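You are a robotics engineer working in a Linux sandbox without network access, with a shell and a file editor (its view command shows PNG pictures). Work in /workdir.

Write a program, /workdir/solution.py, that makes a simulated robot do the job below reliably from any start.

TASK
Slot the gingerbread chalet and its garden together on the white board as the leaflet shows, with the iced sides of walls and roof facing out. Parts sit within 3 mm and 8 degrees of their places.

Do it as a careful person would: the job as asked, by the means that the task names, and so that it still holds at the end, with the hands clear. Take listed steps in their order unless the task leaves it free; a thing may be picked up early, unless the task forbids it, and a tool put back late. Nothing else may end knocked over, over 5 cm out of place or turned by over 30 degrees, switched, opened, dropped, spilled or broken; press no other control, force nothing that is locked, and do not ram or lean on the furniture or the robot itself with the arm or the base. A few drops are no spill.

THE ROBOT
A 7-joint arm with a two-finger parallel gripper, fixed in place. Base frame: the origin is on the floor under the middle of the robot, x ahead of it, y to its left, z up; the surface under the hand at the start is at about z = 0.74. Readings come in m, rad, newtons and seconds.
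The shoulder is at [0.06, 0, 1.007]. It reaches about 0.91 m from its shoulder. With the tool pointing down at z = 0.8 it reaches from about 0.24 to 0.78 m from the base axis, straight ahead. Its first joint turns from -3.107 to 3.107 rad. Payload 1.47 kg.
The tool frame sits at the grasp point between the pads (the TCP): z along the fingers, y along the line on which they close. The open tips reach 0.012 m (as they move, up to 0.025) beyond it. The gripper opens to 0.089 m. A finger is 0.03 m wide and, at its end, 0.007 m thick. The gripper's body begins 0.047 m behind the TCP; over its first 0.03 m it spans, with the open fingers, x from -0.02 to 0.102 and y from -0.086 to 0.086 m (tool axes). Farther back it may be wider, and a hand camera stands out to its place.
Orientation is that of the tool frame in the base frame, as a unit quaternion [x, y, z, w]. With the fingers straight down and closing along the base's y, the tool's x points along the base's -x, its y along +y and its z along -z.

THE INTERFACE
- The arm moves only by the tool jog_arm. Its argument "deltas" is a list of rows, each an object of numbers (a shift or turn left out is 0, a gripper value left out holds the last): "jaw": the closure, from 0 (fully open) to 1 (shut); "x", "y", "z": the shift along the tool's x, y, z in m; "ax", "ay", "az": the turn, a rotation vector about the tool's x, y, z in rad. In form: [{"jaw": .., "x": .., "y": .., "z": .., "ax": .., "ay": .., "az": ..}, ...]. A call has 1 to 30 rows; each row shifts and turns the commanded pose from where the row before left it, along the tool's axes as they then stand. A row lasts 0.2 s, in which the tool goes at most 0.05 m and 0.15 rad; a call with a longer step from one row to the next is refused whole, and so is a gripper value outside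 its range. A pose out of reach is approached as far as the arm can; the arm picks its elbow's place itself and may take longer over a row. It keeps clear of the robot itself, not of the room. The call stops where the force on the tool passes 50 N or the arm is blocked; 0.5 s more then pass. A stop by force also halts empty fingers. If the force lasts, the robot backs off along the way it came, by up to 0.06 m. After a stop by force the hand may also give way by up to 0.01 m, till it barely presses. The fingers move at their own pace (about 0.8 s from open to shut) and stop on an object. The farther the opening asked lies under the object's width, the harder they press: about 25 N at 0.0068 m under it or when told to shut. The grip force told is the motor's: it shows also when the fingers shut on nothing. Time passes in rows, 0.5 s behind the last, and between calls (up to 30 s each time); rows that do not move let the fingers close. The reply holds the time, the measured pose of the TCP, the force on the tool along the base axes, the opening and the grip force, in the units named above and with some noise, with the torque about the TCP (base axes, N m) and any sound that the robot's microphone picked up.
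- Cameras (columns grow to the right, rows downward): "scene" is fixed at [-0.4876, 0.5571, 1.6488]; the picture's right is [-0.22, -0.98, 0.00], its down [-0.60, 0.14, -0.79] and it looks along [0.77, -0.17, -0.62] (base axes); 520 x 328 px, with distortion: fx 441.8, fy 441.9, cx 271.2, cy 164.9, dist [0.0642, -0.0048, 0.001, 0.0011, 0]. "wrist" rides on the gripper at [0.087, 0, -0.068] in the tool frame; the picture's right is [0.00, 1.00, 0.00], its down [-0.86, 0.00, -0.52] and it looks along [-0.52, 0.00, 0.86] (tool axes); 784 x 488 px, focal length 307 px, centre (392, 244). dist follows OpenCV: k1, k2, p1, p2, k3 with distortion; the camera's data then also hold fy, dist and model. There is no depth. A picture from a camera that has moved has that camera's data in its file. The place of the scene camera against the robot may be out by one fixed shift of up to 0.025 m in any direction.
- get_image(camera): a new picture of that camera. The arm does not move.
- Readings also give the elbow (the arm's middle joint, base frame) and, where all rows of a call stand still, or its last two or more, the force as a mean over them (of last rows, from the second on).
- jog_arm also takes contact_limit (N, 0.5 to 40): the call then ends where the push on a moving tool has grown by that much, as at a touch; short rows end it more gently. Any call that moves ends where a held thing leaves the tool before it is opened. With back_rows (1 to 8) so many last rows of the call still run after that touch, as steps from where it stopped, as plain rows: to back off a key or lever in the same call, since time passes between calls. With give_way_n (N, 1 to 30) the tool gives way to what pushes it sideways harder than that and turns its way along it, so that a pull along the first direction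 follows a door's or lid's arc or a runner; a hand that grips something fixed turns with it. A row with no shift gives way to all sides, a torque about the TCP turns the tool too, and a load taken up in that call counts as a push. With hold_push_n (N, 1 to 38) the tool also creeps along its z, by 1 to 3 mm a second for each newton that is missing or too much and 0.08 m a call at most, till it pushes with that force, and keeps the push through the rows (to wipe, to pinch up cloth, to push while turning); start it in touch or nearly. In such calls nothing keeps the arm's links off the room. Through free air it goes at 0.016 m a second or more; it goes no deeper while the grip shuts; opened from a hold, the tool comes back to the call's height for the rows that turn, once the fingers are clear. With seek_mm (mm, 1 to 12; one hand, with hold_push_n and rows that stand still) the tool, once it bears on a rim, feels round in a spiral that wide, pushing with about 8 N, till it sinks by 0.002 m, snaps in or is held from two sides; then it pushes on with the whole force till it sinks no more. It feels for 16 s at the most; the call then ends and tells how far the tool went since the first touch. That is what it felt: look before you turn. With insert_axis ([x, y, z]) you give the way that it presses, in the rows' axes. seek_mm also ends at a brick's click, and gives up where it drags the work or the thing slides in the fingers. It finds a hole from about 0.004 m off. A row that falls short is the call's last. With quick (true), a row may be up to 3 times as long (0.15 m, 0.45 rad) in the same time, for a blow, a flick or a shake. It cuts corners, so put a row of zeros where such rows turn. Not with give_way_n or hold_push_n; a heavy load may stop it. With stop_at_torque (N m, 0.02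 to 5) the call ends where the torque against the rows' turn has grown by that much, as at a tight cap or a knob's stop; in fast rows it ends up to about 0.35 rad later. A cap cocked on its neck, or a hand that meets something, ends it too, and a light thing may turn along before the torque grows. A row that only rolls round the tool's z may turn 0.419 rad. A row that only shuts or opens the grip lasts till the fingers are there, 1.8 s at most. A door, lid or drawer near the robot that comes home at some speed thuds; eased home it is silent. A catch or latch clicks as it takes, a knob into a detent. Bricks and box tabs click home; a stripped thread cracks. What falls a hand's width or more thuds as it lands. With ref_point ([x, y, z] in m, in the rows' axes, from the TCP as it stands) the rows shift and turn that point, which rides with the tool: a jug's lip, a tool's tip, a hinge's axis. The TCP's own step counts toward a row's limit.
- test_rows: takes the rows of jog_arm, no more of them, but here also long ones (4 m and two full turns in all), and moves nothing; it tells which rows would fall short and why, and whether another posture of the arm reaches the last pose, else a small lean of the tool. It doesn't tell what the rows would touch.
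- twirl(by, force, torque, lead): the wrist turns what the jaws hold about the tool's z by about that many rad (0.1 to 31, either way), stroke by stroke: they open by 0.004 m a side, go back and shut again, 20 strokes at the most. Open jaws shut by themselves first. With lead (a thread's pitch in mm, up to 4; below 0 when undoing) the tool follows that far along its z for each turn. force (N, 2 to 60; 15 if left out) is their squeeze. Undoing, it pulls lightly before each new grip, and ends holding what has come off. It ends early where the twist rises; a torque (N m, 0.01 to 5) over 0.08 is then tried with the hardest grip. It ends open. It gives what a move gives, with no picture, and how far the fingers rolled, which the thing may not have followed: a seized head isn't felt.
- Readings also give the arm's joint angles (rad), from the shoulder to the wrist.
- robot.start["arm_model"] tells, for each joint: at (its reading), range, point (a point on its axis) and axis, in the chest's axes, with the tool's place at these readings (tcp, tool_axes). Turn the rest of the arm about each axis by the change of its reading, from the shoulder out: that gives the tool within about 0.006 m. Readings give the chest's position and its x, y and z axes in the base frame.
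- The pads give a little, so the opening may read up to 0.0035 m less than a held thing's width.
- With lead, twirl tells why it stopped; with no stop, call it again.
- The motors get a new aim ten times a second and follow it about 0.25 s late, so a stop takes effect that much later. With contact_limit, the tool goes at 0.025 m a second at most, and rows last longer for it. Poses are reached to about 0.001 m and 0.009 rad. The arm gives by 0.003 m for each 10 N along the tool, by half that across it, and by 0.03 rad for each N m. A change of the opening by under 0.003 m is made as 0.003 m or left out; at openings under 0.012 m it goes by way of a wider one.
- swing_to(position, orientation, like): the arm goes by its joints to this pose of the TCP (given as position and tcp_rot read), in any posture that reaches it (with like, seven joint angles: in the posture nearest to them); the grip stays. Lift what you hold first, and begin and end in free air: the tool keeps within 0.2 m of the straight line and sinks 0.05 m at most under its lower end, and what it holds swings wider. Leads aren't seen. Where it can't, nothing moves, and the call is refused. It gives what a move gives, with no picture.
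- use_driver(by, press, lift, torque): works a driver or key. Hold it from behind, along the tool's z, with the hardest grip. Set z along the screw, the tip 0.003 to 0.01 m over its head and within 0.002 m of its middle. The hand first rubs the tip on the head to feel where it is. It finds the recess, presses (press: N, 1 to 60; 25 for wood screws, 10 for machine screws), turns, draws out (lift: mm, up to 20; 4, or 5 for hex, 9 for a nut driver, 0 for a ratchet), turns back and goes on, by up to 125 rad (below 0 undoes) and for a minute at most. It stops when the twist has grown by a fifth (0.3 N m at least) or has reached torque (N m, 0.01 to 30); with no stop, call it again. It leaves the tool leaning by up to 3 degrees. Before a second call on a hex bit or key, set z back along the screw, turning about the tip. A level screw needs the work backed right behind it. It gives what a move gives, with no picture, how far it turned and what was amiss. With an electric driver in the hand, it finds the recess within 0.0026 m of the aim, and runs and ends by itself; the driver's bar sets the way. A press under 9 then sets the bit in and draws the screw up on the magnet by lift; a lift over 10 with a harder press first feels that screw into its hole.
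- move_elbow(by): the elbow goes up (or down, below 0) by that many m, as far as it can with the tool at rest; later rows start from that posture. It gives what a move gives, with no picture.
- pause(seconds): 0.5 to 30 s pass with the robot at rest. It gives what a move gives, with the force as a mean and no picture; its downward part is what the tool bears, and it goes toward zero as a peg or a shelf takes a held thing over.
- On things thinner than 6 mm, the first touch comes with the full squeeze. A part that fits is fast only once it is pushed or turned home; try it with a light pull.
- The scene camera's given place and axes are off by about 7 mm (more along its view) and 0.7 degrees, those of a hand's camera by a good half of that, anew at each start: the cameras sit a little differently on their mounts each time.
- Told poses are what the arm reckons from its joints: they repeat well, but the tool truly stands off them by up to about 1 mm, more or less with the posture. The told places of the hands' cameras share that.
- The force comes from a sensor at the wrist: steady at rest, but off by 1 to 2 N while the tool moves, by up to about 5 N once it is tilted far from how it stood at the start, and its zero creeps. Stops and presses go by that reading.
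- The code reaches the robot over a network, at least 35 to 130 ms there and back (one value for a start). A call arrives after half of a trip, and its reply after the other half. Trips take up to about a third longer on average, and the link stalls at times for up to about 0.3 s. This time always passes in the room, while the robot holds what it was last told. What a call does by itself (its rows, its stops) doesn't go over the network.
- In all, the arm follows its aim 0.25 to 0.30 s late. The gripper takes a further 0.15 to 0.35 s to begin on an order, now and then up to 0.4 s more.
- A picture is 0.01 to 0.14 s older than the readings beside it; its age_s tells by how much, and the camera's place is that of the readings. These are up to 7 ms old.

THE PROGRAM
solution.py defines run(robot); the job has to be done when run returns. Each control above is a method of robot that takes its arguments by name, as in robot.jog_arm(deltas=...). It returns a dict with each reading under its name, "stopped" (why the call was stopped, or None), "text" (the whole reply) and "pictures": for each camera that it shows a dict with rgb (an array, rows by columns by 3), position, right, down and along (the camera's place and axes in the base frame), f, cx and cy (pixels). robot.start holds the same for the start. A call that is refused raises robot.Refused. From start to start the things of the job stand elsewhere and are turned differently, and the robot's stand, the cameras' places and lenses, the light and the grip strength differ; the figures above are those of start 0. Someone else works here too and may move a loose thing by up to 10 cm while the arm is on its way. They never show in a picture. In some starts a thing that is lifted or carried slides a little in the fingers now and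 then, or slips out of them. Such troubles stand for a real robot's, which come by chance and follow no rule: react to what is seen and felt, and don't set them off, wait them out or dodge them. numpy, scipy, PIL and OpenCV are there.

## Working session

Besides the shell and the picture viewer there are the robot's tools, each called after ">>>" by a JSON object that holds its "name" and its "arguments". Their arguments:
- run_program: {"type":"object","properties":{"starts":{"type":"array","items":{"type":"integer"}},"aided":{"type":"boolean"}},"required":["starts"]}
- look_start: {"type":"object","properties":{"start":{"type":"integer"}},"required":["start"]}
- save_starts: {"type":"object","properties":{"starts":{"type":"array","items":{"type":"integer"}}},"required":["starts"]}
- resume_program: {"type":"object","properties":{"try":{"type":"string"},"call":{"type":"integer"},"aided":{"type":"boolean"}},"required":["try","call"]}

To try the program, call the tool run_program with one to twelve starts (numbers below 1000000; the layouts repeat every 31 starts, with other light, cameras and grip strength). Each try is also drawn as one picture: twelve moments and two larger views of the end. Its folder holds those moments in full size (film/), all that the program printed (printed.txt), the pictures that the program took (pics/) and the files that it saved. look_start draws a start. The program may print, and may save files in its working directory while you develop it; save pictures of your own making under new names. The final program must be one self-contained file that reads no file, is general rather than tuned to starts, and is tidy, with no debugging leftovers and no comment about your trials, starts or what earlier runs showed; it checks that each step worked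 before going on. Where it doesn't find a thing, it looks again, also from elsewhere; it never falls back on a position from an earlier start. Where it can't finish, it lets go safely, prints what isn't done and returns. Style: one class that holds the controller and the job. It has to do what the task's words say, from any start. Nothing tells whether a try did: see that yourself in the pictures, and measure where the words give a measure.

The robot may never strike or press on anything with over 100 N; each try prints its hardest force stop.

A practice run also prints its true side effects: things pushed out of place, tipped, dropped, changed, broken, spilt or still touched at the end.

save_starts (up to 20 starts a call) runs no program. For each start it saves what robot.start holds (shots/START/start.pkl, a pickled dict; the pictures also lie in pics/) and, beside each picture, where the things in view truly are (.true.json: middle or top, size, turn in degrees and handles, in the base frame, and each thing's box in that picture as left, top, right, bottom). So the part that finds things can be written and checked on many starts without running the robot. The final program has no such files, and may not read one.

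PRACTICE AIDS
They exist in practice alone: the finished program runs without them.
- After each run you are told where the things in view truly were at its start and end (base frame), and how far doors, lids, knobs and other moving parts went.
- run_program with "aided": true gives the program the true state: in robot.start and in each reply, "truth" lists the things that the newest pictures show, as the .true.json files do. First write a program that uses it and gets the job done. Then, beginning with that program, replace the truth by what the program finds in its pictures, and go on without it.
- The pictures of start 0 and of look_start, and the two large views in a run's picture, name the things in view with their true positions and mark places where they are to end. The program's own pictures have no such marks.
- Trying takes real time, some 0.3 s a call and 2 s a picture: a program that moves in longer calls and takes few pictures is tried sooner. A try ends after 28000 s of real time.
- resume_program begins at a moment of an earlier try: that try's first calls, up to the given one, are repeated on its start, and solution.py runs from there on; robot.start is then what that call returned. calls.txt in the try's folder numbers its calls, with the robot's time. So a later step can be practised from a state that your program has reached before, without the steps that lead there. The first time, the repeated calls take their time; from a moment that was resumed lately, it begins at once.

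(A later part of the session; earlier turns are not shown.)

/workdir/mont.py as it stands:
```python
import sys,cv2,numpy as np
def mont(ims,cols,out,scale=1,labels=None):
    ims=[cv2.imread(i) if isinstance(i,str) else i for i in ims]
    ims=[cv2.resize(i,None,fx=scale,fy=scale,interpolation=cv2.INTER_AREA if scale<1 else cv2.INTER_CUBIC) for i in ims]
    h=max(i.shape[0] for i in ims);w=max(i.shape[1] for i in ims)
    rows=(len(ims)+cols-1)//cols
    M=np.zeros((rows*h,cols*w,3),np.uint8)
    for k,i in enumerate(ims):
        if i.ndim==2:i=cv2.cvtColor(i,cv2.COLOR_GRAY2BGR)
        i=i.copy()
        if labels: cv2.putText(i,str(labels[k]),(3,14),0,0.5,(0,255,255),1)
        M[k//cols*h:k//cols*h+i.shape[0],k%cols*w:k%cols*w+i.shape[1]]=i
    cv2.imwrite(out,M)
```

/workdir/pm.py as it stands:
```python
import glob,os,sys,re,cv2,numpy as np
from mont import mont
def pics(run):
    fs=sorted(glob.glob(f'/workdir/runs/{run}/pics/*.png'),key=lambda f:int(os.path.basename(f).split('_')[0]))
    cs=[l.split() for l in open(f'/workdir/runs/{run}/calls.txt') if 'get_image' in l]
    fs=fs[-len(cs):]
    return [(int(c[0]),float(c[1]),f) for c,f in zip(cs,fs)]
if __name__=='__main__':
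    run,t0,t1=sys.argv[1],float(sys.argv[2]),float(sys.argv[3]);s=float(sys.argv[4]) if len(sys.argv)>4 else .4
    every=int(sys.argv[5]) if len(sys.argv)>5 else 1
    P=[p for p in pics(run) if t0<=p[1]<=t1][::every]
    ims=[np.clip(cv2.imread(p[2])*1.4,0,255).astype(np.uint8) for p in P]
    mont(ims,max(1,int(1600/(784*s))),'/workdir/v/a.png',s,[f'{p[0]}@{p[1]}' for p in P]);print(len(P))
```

View /workdir/v/a.png

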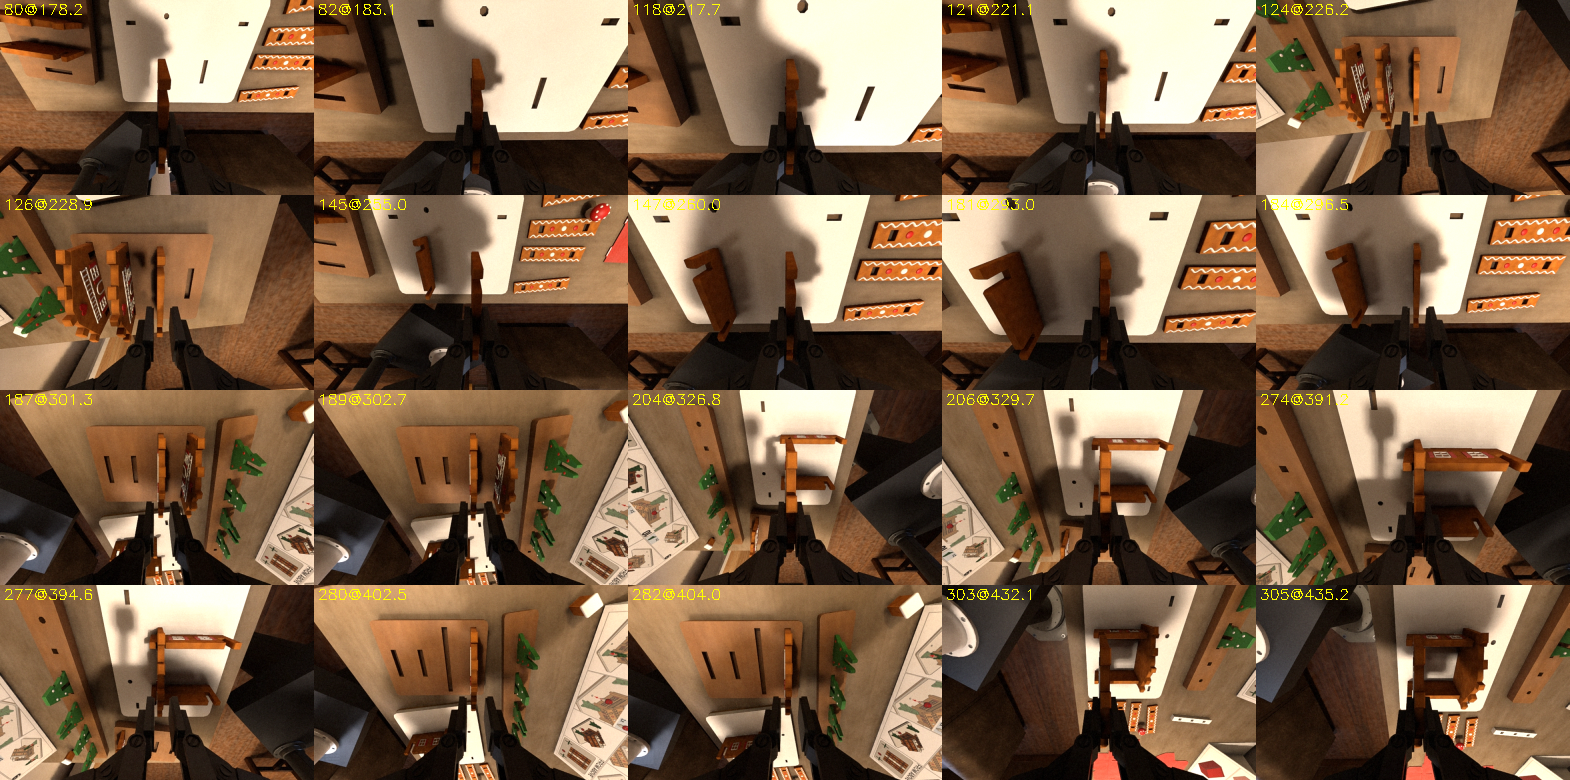

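```bash
cd /workdir && grep swing runs/043_start332/calls.txt | tr '\n' ' '; python3 pm.py 043_start332 0 1320 0.2
```

```text
2 2.3 s swing_to 3 3.7 s swing_to 4 5.1 s swing_to 5 6.6 s swing_to 6 8.0 s swing_to 122
```

View /workdir/v/a.png

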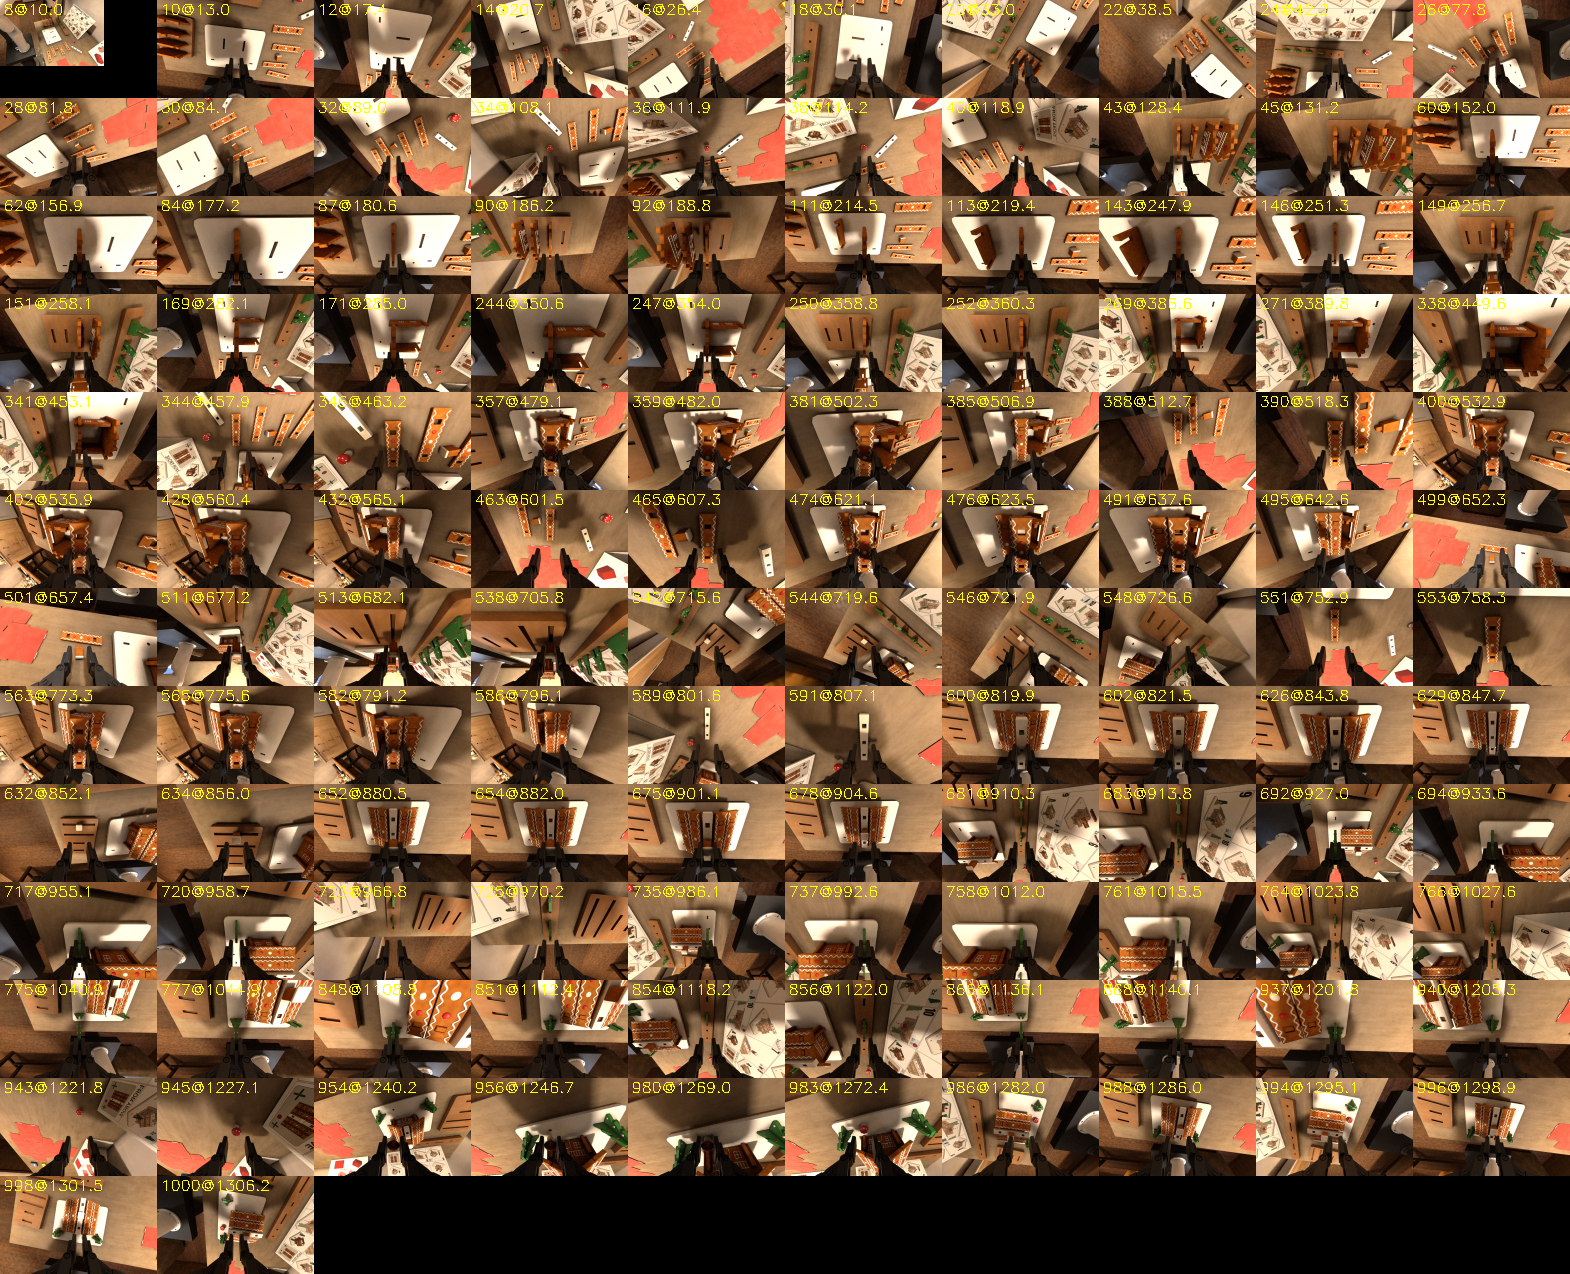

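```bash
cd /workdir && sed -n 984,996p runs/043_start332/calls.txt; cp solution.py final_043.py; cat > solution.py <<'EOF'
def run(robot):
    print(robot.start["stopped"])
    print(robot.start["text"])
    print(robot.pause(seconds=0.5)["text"])
EOF
```

```text
984 1279.4 s jog_arm
985 1281.8 s jog_arm
986 1282.0 s get_image
987 1285.9 s jog_arm
988 1286.0 s get_image
989 1287.6 s jog_arm
990 1288.7 s pause
991 1289.6 s jog_arm
992 1290.9 s jog_arm
993 1295.0 s jog_arm
994 1295.1 s get_image
995 1298.8 s jog_arm
996 1298.9 s get_image
```

>>> {"name": "resume_program", "arguments": {"try": "043_start332", "call": 989}}

```text
start 332: the program ran to its end; ended at 1289 s after 1 calls; force stops 0; side effects: none; picture: runs/044_start332/film.png
truly, at the start (base frame, m): gingerbread board middle [0.423, 0.063, 0.748], turned -89.0 degrees; gingerbread side wall middle [0.384, 0.328, 0.783], turned -97.0 degrees; gingerbread gable middle [0.473, 0.317, 0.798], turned -97.0 degrees; gingerbread side wall middle [0.429, 0.323, 0.783], turned -97.0 degrees; gingerbread gable middle [0.518, 0.312, 0.798], turned -97.0 degrees; gingerbread roof plank middle [0.307, -0.205, 0.744], turned -7.0 degrees; gingerbread roof plank middle [0.367, -0.165, 0.744], turned 3.0 degrees; gingerbread roof plank middle [0.545, -0.159, 0.744], turned 3.0 degrees; gingerbread roof plank middle [0.465, -0.183, 0.744], turned 1.0 degrees; sugar ridge beam middle [0.632, -0.243, 0.746], turned 33.0 degrees; red-dotted fir half middle [0.638, 0.33, 0.789], turned -91.0 degrees; white-dotted fir half middle [0.636, 0.26, 0.784], turned -91.0 degrees; red-dotted fir half middle [0.635, 0.19, 0.789], turned -91.0 degrees; white-dotted fir half middle [0.633, 0.12, 0.784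], turned -91.0 degrees; gingerbread chimney middle [0.411, -0.162, 0.75], turned 102.0 degrees; marzipan toadstool middle [0.652, -0.143, 0.759], turned 16.0 degrees
truly, at the end (base frame, m): gingerbread board middle [0.423, 0.063, 0.748], turned -89.0 degrees; gingerbread side wall middle [0.447, 0.11, 0.777], turned -178.0 degrees; gingerbread gable middle [0.406, 0.063, 0.802], turned -89.0 degrees; gingerbread side wall middle [0.449, 0.018, 0.777], turned 2.0 degrees; gingerbread gable middle [0.49, 0.065, 0.802], turned 91.0 degrees; gingerbread roof plank middle [0.449, 0.009, 0.819], turned -89.0 degrees; gingerbread roof plank middle [0.448, 0.037, 0.834], turned -89.0 degrees; gingerbread roof plank middle [0.446, 0.12, 0.819], turned 91.0 degrees; gingerbread roof plank middle [0.447, 0.091, 0.834], turned -89.0 degrees; sugar ridge beam middle [0.448, 0.064, 0.845], turned 91.0 degrees; red-dotted fir half middle [0.362, -0.035, 0.783], turned -89.0 degrees; white-dotted fir half middle [0.358, 0.158, 0.788], turned -179.0 degrees; red-dotted fir half middle [0.358, 0.159, 0.783], turned -89.0 degrees; white-dotted fir half middle [0.362, -0.035, 0.788], turned -179.0 degrees; gingerbread chimney middle [0.448, 0.064, 0.862], turned 1.0 degrees; marzipan toadstool middle [0.351, 0.026, 0.766], turned 78.0 degrees
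stopped in row 5: the arm was blocked (arm near the robot's body); the commanded pose is now the measured one
t: 1287.6
position: [0.4296, 0.0663, 0.9618]
tcp_rot: [0.991, 0.089, 0.104, -0.009]
ft_force: [1.5, 0.3, -0.4]
wrist_torque: [-0.06, 0.14, 0.0]
opening: 0.0329
finger_force: 0.1
joint angles: [-0.422, -0.552, 0.552, 2.552, 0.384, 0.892, -0.304]
elbow: [-0.034, 0.0721, 1.28]
joints allow a turn about the tool's z of: [0.873, -3.84]
chest position: [0.0002, 0.0002, 1.007]
chest axes: [[1.0, 0.0, -0.0004], [0.0, 1.0, -0.0001], [0.0004, 0.0001, 1.0]]
stops so far: 1
stopped in row 5: the arm was blocked (arm near the robot's body); the commanded pose is now the measured one
t: 1288.7
position: [0.4296, 0.066, 0.9616]
tcp_rot: [0.991, 0.089, 0.103, -0.009]
ft_force: [0.5, 0.0, -0.4]
mean force: [0.34, -0.09, -0.33]
wrist_torque: [-0.01, 0.04, 0.0]
opening: 0.0329
finger_force: 0.0
joint angles: [-0.424, -0.548, 0.553, 2.548, 0.382, 0.894, -0.302]
elbow: [-0.0331, 0.072, 1.28]
chest position: [-0.0001, 0.0001, 1.007]
chest axes: [[1.0, 0.0, 0.0], [0.0, 1.0, 0.0], [0.0, 0.0, 1.0]]
stops so far: 1
```

```bash
cd /workdir && cp final_043.py solution.py && md5sum solution.py
```

```text
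98c408b11a520676cae61c450431eab2  solution.py
```

>>> {"name": "run_program", "arguments": {"starts": [334,335,336,337,338,339,340,342,343,344,347,351]}}

```text
start 334: the program ran to its end; ended at 1140 s after 962 calls; force stops 0; side effects: none; picture: runs/045_start334/film.png
truly, at the start (base frame, m): gingerbread board middle [0.377, 0.357, 0.748], turned -46.0 degrees; gingerbread side wall middle [0.179, 0.505, 0.783], turned -49.0 degrees; gingerbread gable middle [0.247, 0.564, 0.798], turned -49.0 degrees; gingerbread side wall middle [0.213, 0.534, 0.783], turned -49.0 degrees; gingerbread gable middle [0.281, 0.594, 0.798], turned -49.0 degrees; gingerbread roof plank middle [0.483, 0.106, 0.744], turned -131.0 degrees; gingerbread roof plank middle [0.546, 0.185, 0.744], turned -119.0 degrees; gingerbread roof plank middle [0.702, 0.332, 0.744], turned -125.0 degrees; gingerbread roof plank middle [0.607, 0.228, 0.744], turned 40.0 degrees; sugar ridge beam middle [0.635, 0.287, 0.746], turned -138.0 degrees; red-dotted fir half middle [0.34, 0.686, 0.789], turned -46.0 degrees; white-dotted fir half middle [0.388, 0.635, 0.784], turned -46.0 degrees; red-dotted fir half middle [0.437, 0.585, 0.789], turned -46.0 degrees; white-dotted fir half middle [0.485, 0.534, 0.784], turned -46.0 degrees; gingerbread chimney middle [0.615, 0.385, 0.759], turned -155.0 degrees; marzipan toadstool middle [0.69, 0.382, 0.759], turned 100.0 degrees
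truly, at the end (base frame, m): gingerbread board middle [0.377, 0.357, 0.748], turned -46.0 degrees; gingerbread side wall middle [0.363, 0.408, 0.777], turned -135.0 degrees; gingerbread gable middle [0.365, 0.345, 0.802], turned -46.0 degrees; gingerbread side wall middle [0.427, 0.342, 0.777], turned 44.0 degrees; gingerbread gable middle [0.425, 0.404, 0.802], turned 134.0 degrees; gingerbread roof plank middle [0.377, 0.394, 0.834], turned 135.0 degrees; gingerbread roof plank middle [0.434, 0.335, 0.819], turned -45.0 degrees; gingerbread roof plank middle [0.415, 0.356, 0.834], turned 135.0 degrees; gingerbread roof plank middle [0.356, 0.414, 0.819], turned -45.0 degrees; sugar ridge beam middle [0.396, 0.375, 0.845], turned 134.0 degrees; red-dotted fir half middle [0.4, 0.245, 0.783], turned -46.0 degrees; white-dotted fir half middle [0.4, 0.245, 0.788], turned -136.0 degrees; red-dotted fir half middle [0.265, 0.384, 0.783], turned -46.0 degrees; white-dotted fir half middle [0.266, 0.384, 0.788], turned -136.0 degrees; gingerbread chimney middle [0.396, 0.375, 0.862], turned 44.0 degrees; marzipan toadstool middle [0.351, 0.282, 0.766], turned 146.0 degrees
done

start 335: the program ran to its end; ended at 1102 s after 690 calls; force stops 0; side effects: none; picture: runs/045_start335/film.png
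truly, at the start (base frame, m): gingerbread board middle [0.287, 0.383, 0.748], turned 140.0 degrees; gingerbread side wall middle [0.047, 0.501, 0.783], turned -43.0 degrees; gingerbread gable middle [0.108, 0.567, 0.798], turned -43.0 degrees; gingerbread side wall middle [0.078, 0.534, 0.783], turned -43.0 degrees; gingerbread gable middle [0.139, 0.6, 0.798], turned -43.0 degrees; gingerbread roof plank middle [0.428, 0.129, 0.744], turned 32.0 degrees; gingerbread roof plank middle [0.461, 0.193, 0.744], turned 39.0 degrees; gingerbread roof plank middle [0.49, 0.266, 0.744], turned 49.0 degrees; gingerbread roof plank middle [0.533, 0.314, 0.744], turned 37.0 degrees; sugar ridge beam middle [0.617, 0.389, 0.746], turned -66.0 degrees; red-dotted fir half middle [0.329, 0.673, 0.789], turned -49.0 degrees; white-dotted fir half middle [0.376, 0.62, 0.784], turned -49.0 degrees; red-dotted fir half middle [0.422, 0.568, 0.789], turned -49.0 degrees; white-dotted fir half middle [0.468, 0.515, 0.784], turned -49.0 degrees; gingerbread chimney middle [0.36, 0.72, 0.75], turned 43.0 degrees; marzipan toadstool middle [0.463, 0.388, 0.759], turned 91.0 degrees
truly, at the end (base frame, m): gingerbread board middle [0.287, 0.383, 0.748], turned 140.0 degrees; gingerbread side wall middle [0.236, 0.394, 0.778], turned -130.0 degrees; gingerbread gable middle [0.299, 0.396, 0.802], turned 140.0 degrees; gingerbread side wall middle [0.306, 0.334, 0.778], turned 50.0 degrees; gingerbread gable middle [0.244, 0.332, 0.802], turned -40.0 degrees; gingerbread roof plank middle [0.248, 0.384, 0.839], turned -40.0 degrees; gingerbread roof plank middle [0.292, 0.347, 0.834], turned -40.0 degrees; gingerbread roof plank middle [0.314, 0.327, 0.819], turned 140.0 degrees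; gingerbread roof plank middle [0.229, 0.4, 0.819], turned -40.0 degrees; sugar ridge beam middle [0.617, 0.389, 0.746], turned -66.0 degrees; red-dotted fir half middle [0.329, 0.673, 0.789], turned -49.0 degrees; white-dotted fir half middle [0.376, 0.62, 0.784], turned -49.0 degrees; red-dotted fir half middle [0.422, 0.568, 0.789], turned -49.0 degrees; white-dotted fir half middle [0.468, 0.515, 0.784], turned -49.0 degrees; gingerbread chimney middle [0.36, 0.72, 0.75], turned 43.0 degrees; marzipan toadstool middle [0.463, 0.388, 0.759], turned 91.0 degrees
the plank is not where it was
the plank is not where it was
the plank is not where it was
the plank is not where it was
the plank is not where it was
the plank is not where it was
the plank is not where it was
the plank is not where it was
not done: upper roof planks, ridge beam, chimney, red-dotted fir halves, white-dotted fir halves, toadstool

start 336: the program ran to its end; ended at 1480 s after 1131 calls; force stops 0; side effects: none; picture: runs/045_start336/film.png
truly, at the start (base frame, m): gingerbread board middle [0.396, 0.257, 0.748], turned -129.0 degrees; gingerbread side wall middle [0.201, 0.346, 0.783], turned -39.0 degrees; gingerbread gable middle [0.257, 0.416, 0.798], turned -39.0 degrees; gingerbread side wall middle [0.229, 0.381, 0.783], turned -39.0 degrees; gingerbread gable middle [0.285, 0.452, 0.798], turned -39.0 degrees; gingerbread roof plank middle [0.456, 0.039, 0.744], turned 46.0 degrees; gingerbread roof plank middle [0.55, 0.058, 0.744], turned 41.0 degrees; gingerbread roof plank middle [0.62, 0.082, 0.744], turned 44.0 degrees; gingerbread roof plank middle [0.74, 0.218, 0.744], turned 172.0 degrees; sugar ridge beam middle [0.663, 0.116, 0.746],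 turned -144.0 degrees; red-dotted fir half middle [0.379, 0.548, 0.789], turned -40.0 degrees; white-dotted fir half middle [0.433, 0.503, 0.784], turned -40.0 degrees; red-dotted fir half middle [0.486, 0.458, 0.789], turned -40.0 degrees; white-dotted fir half middle [0.54, 0.413, 0.784], turned -40.0 degrees; gingerbread chimney middle [0.602, 0.102, 0.767], turned 162.0 degrees; marzipan toadstool middle [0.614, 0.181, 0.759], turned -101.0 degrees
truly, at the end (base frame, m): gingerbread board middle [0.396, 0.257, 0.748], turned -129.0 degrees; gingerbread side wall middle [0.444, 0.277, 0.777], turned 141.0 degrees; gingerbread gable middle [0.448, 0.215, 0.802], turned 51.0 degrees; gingerbread side wall middle [0.386, 0.206, 0.777], turned -39.0 degrees; gingerbread gable middle [0.383, 0.268, 0.802], turned -129.0 degrees; gingerbread roof plank middle [0.45, 0.285, 0.819], turned -129.0 degrees; gingerbread roof plank middle [0.38, 0.198, 0.819], turned -129.0 degrees; gingerbread roof plank middle [0.398, 0.221, 0.834], turned -129.0 degrees; gingerbread roof plank middle [0.432, 0.262, 0.834], turned 51.0 degrees; sugar ridge beam middle [0.415, 0.241, 0.845], turned 51.0 degrees; red-dotted fir half middle [0.41, 0.372, 0.783], turned 51.0 degrees; white-dotted fir half middle [0.41, 0.371, 0.788], turned -39.0 degrees; red-dotted fir half middle [0.287, 0.221, 0.783], turned -129.0 degrees; white-dotted fir half middle [0.287, 0.221, 0.788], turned -39.0 degrees; gingerbread chimney middle [0.415, 0.241, 0.862], turned 141.0 degrees; marzipan toadstool middle [0.317, 0.275, 0.766], turned -21.0 degrees
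the plank is not where it was
done

start 337: the program ran to its end; ended at 1403 s after 1108 calls; force stops 0; side effects: none; picture: runs/045_start337/film.png
truly, at the start (base frame, m): gingerbread board middle [0.401, -0.059, 0.748], turned -92.0 degrees; gingerbread side wall middle [0.373, 0.167, 0.783], turned -81.0 degrees; gingerbread gable middle [0.462, 0.181, 0.798], turned -81.0 degrees; gingerbread side wall middle [0.418, 0.174, 0.783], turned -81.0 degrees; gingerbread gable middle [0.507, 0.188, 0.798], turned -81.0 degrees; gingerbread roof plank middle [0.299, -0.291, 0.744], turned 0.0 degrees; gingerbread roof plank middle [0.364, -0.325, 0.744], turned -8.0 degrees; gingerbread roof plank middle [0.424, -0.297, 0.744], turned 4.0 degrees; gingerbread roof plank middle [0.547, -0.28, 0.744], turned 73.0 degrees; sugar ridge beam middle [0.526, -0.417, 0.746], turned -137.0 degrees; red-dotted fir half middle [0.615, 0.155, 0.789], turned -83.0 degrees; white-dotted fir half middle [0.624, 0.085, 0.784], turned -83.0 degrees; red-dotted fir half middle [0.632, 0.016, 0.789], turned -83.0 degrees; white-dotted fir half middle [0.64, -0.054, 0.784], turned -83.0 degrees; gingerbread chimney middle [0.362, -0.293, 0.767], turned 55.0 degrees; marzipan toadstool middle [0.653, -0.231, 0.759], turned -128.0 degrees
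truly, at the end (base frame, m): gingerbread board middle [0.401, -0.059, 0.748], turned -92.0 degrees; gingerbread side wall middle [0.425, -0.106, 0.777], turned -2.0 degrees; gingerbread gable middle [0.385, -0.059, 0.802], turned -92.0 degrees; gingerbread side wall middle [0.428, -0.014, 0.777], turned 178.0 degrees; gingerbread gable middle [0.469, -0.061, 0.802], turned 88.0 degrees; gingerbread roof plank middle [0.428, -0.033, 0.834], turned 88.0 degrees; gingerbread roof plank middle [0.427, -0.087, 0.834], turned -92.0 degrees; gingerbread roof plank middle [0.425, -0.116, 0.819], turned 88.0 degrees; gingerbread roof plank middle [0.429, -0.005, 0.819], turned 88.0 degrees; sugar ridge beam middle [0.427, -0.06, 0.845], turned -92.0 degrees; red-dotted fir half middle [0.342, 0.04, 0.783], turned 88.0 degrees; white-dotted fir half middle [0.342, 0.04, 0.788], turned -2.0 degrees; red-dotted fir half middle [0.336, -0.154, 0.783], turned 88.0 degrees; white-dotted fir half middle [0.336, -0.154, 0.788], turned 179.0 degrees; gingerbread chimney middle [0.427, -0.061, 0.862], turned -91.0 degrees; marzipan toadstool middle [0.329, -0.093, 0.766], turned -39.0 degrees
done

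start 338: the program ran to its end; ended at 1363 s after 1118 calls; force stops 0; side effects: none; picture: runs/045_start338/film.png
truly, at the start (base frame, m): gingerbread board middle [0.427, 0.068, 0.748], turned -94.0 degrees; gingerbread side wall middle [0.327, 0.3, 0.783], turned -82.0 degrees; gingerbread gable middle [0.416, 0.313, 0.798], turned -82.0 degrees; gingerbread side wall middle [0.371, 0.306, 0.783], turned -82.0 degrees; gingerbread gable middle [0.46, 0.319, 0.798], turned -82.0 degrees; gingerbread roof plank middle [0.272, -0.084, 0.744], turned 10.0 degrees; gingerbread roof plank middle [0.303, -0.269, 0.744], turned -162.0 degrees; gingerbread roof plank middle [0.391, -0.182, 0.744], turned -9.0 degrees; gingerbread roof plank middle [0.554, -0.14, 0.744], turned 91.0 degrees; sugar ridge beam middle [0.705, -0.167, 0.746], turned -82.0 degrees; red-dotted fir half middle [0.601, 0.336, 0.789], turned -88.0 degrees; white-dotted fir half middle [0.604, 0.266, 0.784], turned -88.0 degrees; red-dotted fir half middle [0.607, 0.196, 0.789], turned -88.0 degrees; white-dotted fir half middle [0.609, 0.127, 0.784], turned -88.0 degrees; gingerbread chimney middle [0.395, -0.232, 0.767], turned -105.0 degrees; marzipan toadstool middle [0.507, -0.187, 0.759], turned 60.0 degrees
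truly, at the end (base frame, m): gingerbread board middle [0.427, 0.068, 0.748], turned -94.0 degrees; gingerbread side wall middle [0.455, 0.113, 0.777], turned 176.0 degrees; gingerbread gable middle [0.41, 0.07, 0.802], turned -94.0 degrees; gingerbread side wall middle [0.449, 0.021, 0.777], turned -4.0 degrees; gingerbread gable middle [0.494, 0.064, 0.802], turned 86.0 degrees; gingerbread roof plank middle [0.447, 0.012, 0.819], turned 86.0 degrees; gingerbread roof plank middle [0.454, 0.094, 0.834], turned -94.0 degrees; gingerbread roof plank middle [0.45, 0.04, 0.834], turned -94.0 degrees; gingerbread roof plank middle [0.456, 0.123, 0.819], turned 86.0 degrees; sugar ridge beam middle [0.452, 0.068, 0.845], turned -94.0 degrees; red-dotted fir half middle [0.358, -0.024, 0.783], turned -94.0 degrees; white-dotted fir half middle [0.372, 0.169, 0.788], turned 176.0 degrees; red-dotted fir half middle [0.371, 0.169, 0.783], turned -94.0 degrees; white-dotted fir half middle [0.358, -0.025, 0.788], turned 176.0 degrees; gingerbread chimney middle [0.453, 0.068, 0.862], turned 177.0 degrees; marzipan toadstool middle [0.352, 0.038, 0.766], turned -153.0 degrees
done

start 339: the program ran to its end; ended at 1241 s after 1037 calls; force stops 0; side effects: none; picture: runs/045_start339/film.png
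truly, at the start (base frame, m): gingerbread board middle [0.447, 0.077, 0.748], turned -89.0 degrees; gingerbread side wall middle [0.349, 0.305, 0.783], turned -86.0 degrees; gingerbread gable middle [0.439, 0.312, 0.798], turned -86.0 degrees; gingerbread side wall middle [0.394, 0.308, 0.783], turned -86.0 degrees; gingerbread gable middle [0.484, 0.315, 0.798], turned -86.0 degrees; gingerbread roof plank middle [0.313, -0.179, 0.744], turned 178.0 degrees; gingerbread roof plank middle [0.293, -0.003, 0.744], turned 176.0 degrees; gingerbread roof plank middle [0.637, -0.195, 0.744], turned -10.0 degrees; gingerbread roof plank middle [0.425, -0.132, 0.744], turned 131.0 degrees; sugar ridge beam middle [0.537, -0.157, 0.746], turned 4.0 degrees; red-dotted fir half middle [0.597, 0.305, 0.789], turned -90.0 degrees; white-dotted fir half middle [0.597, 0.235, 0.784], turned -90.0 degrees; red-dotted fir half middle [0.597, 0.165, 0.789], turned -90.0 degrees; white-dotted fir half middle [0.597, 0.095, 0.784], turned -90.0 degrees; gingerbread chimney middle [0.658, -0.071, 0.759], turned -103.0 degrees; marzipan toadstool middle [0.657, 0.16, 0.759], turned -117.0 degrees
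truly, at the end (base frame, m): gingerbread board middle [0.447, 0.077, 0.748], turned -89.0 degrees; gingerbread side wall middle [0.472, 0.123, 0.777], turned -179.0 degrees; gingerbread gable middle [0.431, 0.077, 0.802], turned -89.0 degrees; gingerbread side wall middle [0.473, 0.031, 0.777], turned 1.0 degrees; gingerbread gable middle [0.515, 0.078, 0.802], turned 91.0 degrees; gingerbread roof plank middle [0.474, 0.05, 0.834], turned 91.0 degrees; gingerbread roof plank middle [0.472, 0.133, 0.819], turned -89.0 degrees; gingerbread roof plank middle [0.473, 0.104, 0.834], turned -89.0 degrees; gingerbread roof plank middle [0.474, 0.022, 0.819], turned 91.0 degrees; sugar ridge beam middle [0.473, 0.077, 0.845], turned -89.0 degrees; red-dotted fir half middle [0.387, -0.021, 0.783], turned -89.0 degrees; white-dotted fir half middle [0.383, 0.174, 0.788], turned 1.0 degrees; red-dotted fir half middle [0.384, 0.174, 0.783], turned -89.0 degrees; white-dotted fir half middle [0.386, -0.021, 0.788], turned -179.0 degrees; gingerbread chimney middle [0.474, 0.077, 0.862], turned -89.0 degrees; marzipan toadstool middle [0.376, 0.04, 0.766], turned -57.0 degrees
done

start 340: the program ran to its end; ended at 1440 s after 1041 calls; force stops 0; side effects: none; picture: runs/045_start340/film.png
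truly, at the start (base frame, m): gingerbread board middle [0.477, 0.297, 0.748], turned -45.0 degrees; gingerbread side wall middle [0.276, 0.479, 0.783], turned -45.0 degrees; gingerbread gable middle [0.34, 0.543, 0.798], turned -45.0 degrees; gingerbread side wall middle [0.308, 0.511, 0.783], turned -45.0 degrees; gingerbread gable middle [0.371, 0.574, 0.798], turned -45.0 degrees; gingerbread roof plank middle [0.564, 0.059, 0.744], turned -113.0 degrees; gingerbread roof plank middle [0.619, 0.114, 0.744], turned 45.0 degrees; gingerbread roof plank middle [0.667, 0.17, 0.744], turned 45.0 degrees; gingerbread roof plank middle [0.796, 0.253, 0.744], turned 54.0 degrees; sugar ridge beam middle [0.787, 0.158, 0.746], turned -125.0 degrees; red-dotted fir half middle [0.448, 0.617, 0.789], turned -48.0 degrees; white-dotted fir half middle [0.494, 0.564, 0.784], turned -48.0 degrees; red-dotted fir half middle [0.541, 0.512, 0.789], turned -48.0 degrees; white-dotted fir half middle [0.587, 0.459, 0.784], turned -48.0 degrees; gingerbread chimney middle [0.577, 0.416, 0.759], turned -134.0 degrees; marzipan toadstool middle [0.672, 0.255, 0.759], turned 138.0 degrees
truly, at the end (base frame, m): gingerbread board middle [0.477, 0.297, 0.748], turned -45.0 degrees; gingerbread side wall middle [0.527, 0.282, 0.777], turned 44.0 degrees; gingerbread gable middle [0.464, 0.286, 0.802], turned -46.0 degrees; gingerbread side wall middle [0.462, 0.348, 0.777], turned -136.0 degrees; gingerbread gable middle [0.524, 0.344, 0.802], turned 134.0 degrees; gingerbread roof plank middle [0.476, 0.334, 0.834], turned -46.0 degrees; gingerbread roof plank middle [0.533, 0.275, 0.819], turned 134.0 degrees; gingerbread roof plank middle [0.456, 0.355, 0.819], turned 134.0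 degrees; gingerbread roof plank middle [0.513, 0.296, 0.834], turned 134.0 degrees; sugar ridge beam middle [0.495, 0.315, 0.845], turned -46.0 degrees; red-dotted fir half middle [0.501, 0.184, 0.783], turned -45.0 degrees; white-dotted fir half middle [0.501, 0.184, 0.788], turned -135.0 degrees; red-dotted fir half middle [0.365, 0.322, 0.783], turned -46.0 degrees; white-dotted fir half middle [0.365, 0.322, 0.788], turned -136.0 degrees; gingerbread chimney middle [0.496, 0.315, 0.862], turned 134.0 degrees; marzipan toadstool middle [0.451, 0.221, 0.766], turned -86.0 degrees
the beam is not where it was
the red_fir slipped out of the fingers
done

start 342: the program ran to its end; ended at 1324 s after 1128 calls; force stops 0; side effects: none; picture: runs/045_start342/film.png
truly, at the start (base frame, m): gingerbread board middle [0.45, -0.08, 0.748], turned -89.0 degrees; gingerbread side wall middle [0.325, 0.159, 0.783], turned -86.0 degrees; gingerbread gable middle [0.415, 0.165, 0.798], turned -86.0 degrees; gingerbread side wall middle [0.37, 0.162, 0.783], turned -86.0 degrees; gingerbread gable middle [0.46, 0.168, 0.798], turned -86.0 degrees; gingerbread roof plank middle [0.292, -0.408, 0.744], turned 167.0 degrees; gingerbread roof plank middle [0.363, -0.336, 0.744], turned -7.0 degrees; gingerbread roof plank middle [0.29, -0.249, 0.744], turned 11.0 degrees; gingerbread roof plank middle [0.437, -0.331, 0.744], turned -166.0 degrees; sugar ridge beam middle [0.567, -0.311, 0.746], turned -2.0 degrees; red-dotted fir half middle [0.613, 0.134, 0.789], turned -89.0 degrees; white-dotted fir half middle [0.614, 0.064, 0.784], turned -89.0 degrees; red-dotted fir half middle [0.615, -0.006, 0.789], turned -89.0 degrees; white-dotted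 fir half middle [0.616, -0.076, 0.784], turned -89.0 degrees; gingerbread chimney middle [0.545, 0.115, 0.759], turned 111.0 degrees; marzipan toadstool middle [0.297, -0.169, 0.759], turned -85.0 degrees
truly, at the end (base frame, m): gingerbread board middle [0.45, -0.08, 0.748], turned -89.0 degrees; gingerbread side wall middle [0.476, -0.125, 0.777], turned 1.0 degrees; gingerbread gable middle [0.433, -0.079, 0.802], turned -89.0 degrees; gingerbread gable middle [0.518, -0.078, 0.802], turned 91.0 degrees; gingerbread roof plank middle [0.475, -0.052, 0.834], turned -89.0 degrees; gingerbread roof plank middle [0.475, -0.023, 0.819], turned 91.0 degrees; gingerbread roof plank middle [0.476, -0.106, 0.834], turned 91.0 degrees; gingerbread roof plank middle [0.476, -0.134, 0.819], turned -89.0 degrees; sugar ridge beam middle [0.476, -0.079, 0.845], turned -89.0 degrees; red-dotted fir half middle [0.39, -0.178, 0.783], turned -89.0 degrees; white-dotted fir half middle [0.386, 0.016, 0.788], turned -179.0 degrees; red-dotted fir half middle [0.386, 0.016, 0.783], turned -89.0 degrees; white-dotted fir half middle [0.39, -0.178, 0.788], turned 1.0 degrees; gingerbread chimney middle [0.476, -0.079, 0.862], turned -89.0 degrees; marzipan toadstool middle [0.378, -0.117, 0.766], turned 63.0 degrees; fir holder middle [0.615, -0.011, 0.751], turned -89.0 degrees
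done

start 343: the program ran to its end; ended at 1566 s after 1280 calls; force stops 0; side effects: none; picture: runs/045_start343/film.png
truly, at the start (base frame, m): gingerbread board middle [0.433, 0.282, 0.748], turned 32.0 degrees; gingerbread side wall middle [0.259, 0.441, 0.783], turned -44.0 degrees; gingerbread gable middle [0.322, 0.506, 0.798], turned -44.0 degrees; gingerbread side wall middle [0.291, 0.474, 0.783], turned -44.0 degrees; gingerbread gable middle [0.353, 0.538, 0.798], turned -44.0 degrees; gingerbread roof plank middle [0.552, 0.012, 0.744], turned 27.0 degrees; gingerbread roof plank middle [0.73, 0.251, 0.744], turned 110.0 degrees; gingerbread roof plank middle [0.605, 0.138, 0.744], turned -142.0 degrees; gingerbread roof plank middle [0.65, 0.185, 0.744], turned 41.0 degrees; sugar ridge beam middle [0.848, 0.19, 0.746], turned -161.0 degrees; red-dotted fir half middle [0.459, 0.564, 0.789], turned -47.0 degrees; white-dotted fir half middle [0.506, 0.512, 0.784], turned -47.0 degrees; red-dotted fir half middle [0.554, 0.461, 0.789], turned -47.0 degrees; white-dotted fir half middle [0.601, 0.409, 0.784], turned -47.0 degrees; gingerbread chimney middle [0.566, 0.1, 0.759], turned 141.0 degrees; marzipan toadstool middle [0.442, 0.067, 0.759], turned -26.0 degrees
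truly, at the end (base frame, m): gingerbread board middle [0.433, 0.282, 0.748], turned 32.0 degrees; gingerbread side wall middle [0.382, 0.279, 0.777], turned -58.0 degrees; gingerbread gable middle [0.398, 0.339, 0.802], turned -148.0 degrees; gingerbread side wall middle [0.459, 0.328, 0.777], turned 122.0 degrees; gingerbread gable middle [0.443, 0.268, 0.802], turned 32.0 degrees; gingerbread roof plank middle [0.444, 0.318, 0.834], turned -148.0 degrees; gingerbread roof plank middle [0.373, 0.274, 0.819], turned 32.0 degrees; gingerbread roof plank middle [0.398, 0.289, 0.834], turned 32.0 degrees; gingerbread roof plank middle [0.468, 0.333, 0.819], turned -148.0 degrees; sugar ridge beam middle [0.42, 0.304, 0.845], turned -148.0 degrees; red-dotted fir half middle [0.385, 0.178, 0.783], turned 33.0 degrees; white-dotted fir half middle [0.385, 0.177, 0.788], turned 123.0 degrees; red-dotted fir half middle [0.549, 0.281, 0.783], turned -148.0 degrees; white-dotted fir half middle [0.549, 0.282, 0.788], turned 122.0 degrees; gingerbread chimney middle [0.42, 0.303, 0.862], turned 122.0 degrees; marzipan toadstool middle [0.502, 0.24, 0.766], turned -174.0 degrees
done

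start 344: the program ran to its end; ended at 1649 s after 1249 calls; force stops 0; side effects: none; picture: runs/045_start344/film.png
truly, at the start (base frame, m): gingerbread board middle [0.35, 0.401, 0.748], turned -44.0 degrees; gingerbread side wall middle [0.098, 0.47, 0.783], turned -42.0 degrees; gingerbread gable middle [0.158, 0.537, 0.798], turned -42.0 degrees; gingerbread side wall middle [0.128, 0.504, 0.783], turned -42.0 degrees; gingerbread gable middle [0.188, 0.571, 0.798], turned -42.0 degrees; gingerbread roof plank middle [0.426, 0.152, 0.744], turned 52.0 degrees; gingerbread roof plank middle [0.477, 0.194, 0.744], turned 43.0 degrees; gingerbread roof plank middle [0.524, 0.23, 0.744], turned 52.0 degrees; gingerbread roof plank middle [0.555, 0.295, 0.744], turned 42.0 degrees; sugar ridge beam middle [0.589, 0.327, 0.746], turned -138.0 degrees; red-dotted fir half middle [0.354, 0.641, 0.789], turned -42.0 degrees; white-dotted fir half middle [0.406, 0.594, 0.784], turned -42.0 degrees; red-dotted fir half middle [0.458, 0.548, 0.789], turned -42.0 degrees; white-dotted fir half middle [0.51, 0.501, 0.784], turned -42.0 degrees; gingerbread chimney middle [0.462, 0.288, 0.75], turned 54.0 degrees; marzipan toadstool middle [0.444, 0.505, 0.759], turned -43.0 degrees
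truly, at the end (base frame, m): gingerbread board middle [0.35, 0.401, 0.748], turned -44.0 degrees; gingerbread side wall middle [0.335, 0.451, 0.777], turned -134.0 degrees; gingerbread gable middle [0.338, 0.389, 0.802], turned -44.0 degrees; gingerbread side wall middle [0.401, 0.387, 0.777], turned 46.0 degrees; gingerbread gable middle [0.397, 0.449, 0.802], turned 136.0 degrees; gingerbread roof plank middle [0.348, 0.438, 0.834], turned -44.0 degrees; gingerbread roof plank middle [0.407, 0.38, 0.819], turned -44.0 degrees; gingerbread roof plank middle [0.387, 0.4, 0.834], turned -44.0 degrees; gingerbread roof plank middle [0.328, 0.458, 0.819], turned -44.0 degrees; sugar ridge beam middle [0.368, 0.419, 0.845], turned 136.0 degrees; red-dotted fir half middle [0.377, 0.288, 0.783], turned -44.0 degrees; white-dotted fir half middle [0.377, 0.288, 0.788], turned -135.0 degrees; red-dotted fir half middle [0.238, 0.424, 0.783], turned -44.0 degrees; white-dotted fir half middle [0.237, 0.424, 0.788], turned -134.0 degrees; gingerbread chimney middle [0.369, 0.419, 0.862], turned -134.0 degrees; marzipan toadstool middle [0.325, 0.325, 0.766], turned 64.0 degrees
done

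start 347: the program ran to its end; ended at 1346 s after 1076 calls; force stops 0; side effects: none; picture: runs/045_start347/film.png
truly, at the start (base frame, m): gingerbread board middle [0.282, 0.416, 0.748], turned -47.0 degrees; gingerbread side wall middle [0.035, 0.479, 0.783], turned -39.0 degrees; gingerbread gable middle [0.092, 0.549, 0.798], turned -39.0 degrees; gingerbread side wall middle [0.064, 0.514, 0.783], turned -39.0 degrees; gingerbread gable middle [0.12, 0.584, 0.798], turned -39.0 degrees; gingerbread roof plank middle [0.393, 0.118, 0.744], turned 33.0 degrees; gingerbread roof plank middle [0.595, 0.352, 0.744], turned -151.0 degrees; gingerbread roof plank middle [0.418, 0.234, 0.744], turned -119.0 degrees; gingerbread roof plank middle [0.251, 0.23, 0.744], turned 41.0 degrees; sugar ridge beam middle [0.456, 0.279, 0.746], turned -134.0 degrees; red-dotted fir half middle [0.275, 0.692, 0.789], turned -43.0 degrees; white-dotted fir half middle [0.326, 0.644, 0.784], turned -43.0 degrees; red-dotted fir half middle [0.377, 0.596, 0.789], turned -43.0 degrees; white-dotted fir half middle [0.428, 0.548, 0.784], turned -43.0 degrees; gingerbread chimney middle [0.187, 0.726, 0.759], turned 87.0 degrees; marzipan toadstool middle [0.582, 0.388, 0.767], turned 128.0 degrees
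truly, at the end (base frame, m): gingerbread board middle [0.282, 0.417, 0.748], turned -46.0 degrees; gingerbread side wall middle [0.269, 0.468, 0.777], turned -137.0 degrees; gingerbread gable middle [0.27, 0.406, 0.802], turned -46.0 degrees; gingerbread side wall middle [0.332, 0.401, 0.777], turned 43.0 degrees; gingerbread gable middle [0.33, 0.463, 0.802], turned 134.0 degrees; gingerbread roof plank middle [0.262, 0.475, 0.819], turned -46.0 degrees; gingerbread roof plank middle [0.319, 0.415, 0.834], turned 134.0 degrees; gingerbread roof plank middle [0.282, 0.454, 0.834], turned 134.0 degrees; gingerbread roof plank middle [0.339, 0.394, 0.819], turned -46.0 degrees; sugar ridge beam middle [0.3, 0.435, 0.845], turned 134.0 degrees; red-dotted fir half middle [0.304, 0.304, 0.783], turned -47.0 degrees; white-dotted fir half middle [0.303, 0.303, 0.788], turned -137.0 degrees; red-dotted fir half middle [0.171, 0.444, 0.783], turned -47.0 degrees; white-dotted fir half middle [0.171, 0.445, 0.788], turned -137.0 degrees; gingerbread chimney middle [0.3, 0.435, 0.862], turned -46.0 degrees; marzipan toadstool middle [0.254, 0.341, 0.766], turned 46.0 degrees
done

start 351: the program ran to its end; ended at 1326 s after 1089 calls; force stops 0; side effects: none; picture: runs/045_start351/film.png
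truly, at the start (base frame, m): gingerbread board middle [0.394, 0.306, 0.748], turned -43.0 degrees; gingerbread side wall middle [0.139, 0.368, 0.783], turned -36.0 degrees; gingerbread gable middle [0.192, 0.44, 0.798], turned -36.0 degrees; gingerbread side wall middle [0.166, 0.404, 0.783], turned -36.0 degrees; gingerbread gable middle [0.219, 0.477, 0.798], turned -36.0 degrees; gingerbread roof plank middle [0.309, 0.158, 0.744], turned -129.0 degrees; gingerbread roof plank middle [0.498, 0.015, 0.744], turned 19.0 degrees; gingerbread roof plank middle [0.563, 0.082, 0.744], turned 38.0 degrees; gingerbread roof plank middle [0.614, 0.162, 0.744], turned 34.0 degrees; sugar ridge beam middle [0.644, 0.239, 0.746], turned 48.0 degrees; red-dotted fir half middle [0.36, 0.564, 0.789], turned -47.0 degrees; white-dotted fir half middle [0.408, 0.513, 0.784], turned -47.0 degrees; red-dotted fir half middle [0.456, 0.462, 0.789], turned -47.0 degrees; white-dotted fir half middle [0.505, 0.411, 0.784], turned -47.0 degrees; gingerbread chimney middle [0.704, 0.254, 0.759], turned -160.0 degrees; marzipan toadstool middle [0.364, 0.139, 0.759], turned 173.0 degrees
truly, at the end (base frame, m): gingerbread board middle [0.394, 0.306, 0.748], turned -43.0 degrees; gingerbread side wall middle [0.445, 0.294, 0.777], turned 47.0 degrees; gingerbread gable middle [0.382, 0.295, 0.802], turned -43.0 degrees; gingerbread side wall middle [0.377, 0.356, 0.777], turned -133.0 degrees; gingerbread gable middle [0.439, 0.356, 0.802], turned 137.0 degrees; gingerbread roof plank middle [0.431, 0.308, 0.834], turned -43.0 degrees; gingerbread roof plank middle [0.452, 0.288, 0.819], turned -43.0 degrees; gingerbread roof plank middle [0.391, 0.344, 0.834], turned -43.0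 degrees; gingerbread roof plank middle [0.37, 0.363, 0.819], turned -43.0 degrees; sugar ridge beam middle [0.411, 0.326, 0.845], turned -43.0 degrees; red-dotted fir half middle [0.281, 0.327, 0.783], turned 137.0 degrees; white-dotted fir half middle [0.281, 0.327, 0.788], turned -133.0 degrees; red-dotted fir half middle [0.424, 0.195, 0.783], turned -42.0 degrees; white-dotted fir half middle [0.424, 0.195, 0.788], turned -132.0 degrees; gingerbread chimney middle [0.411, 0.326, 0.862], turned 137.0 degrees; marzipan toadstool middle [0.372, 0.229, 0.766], turned 126.0 degrees
done
```

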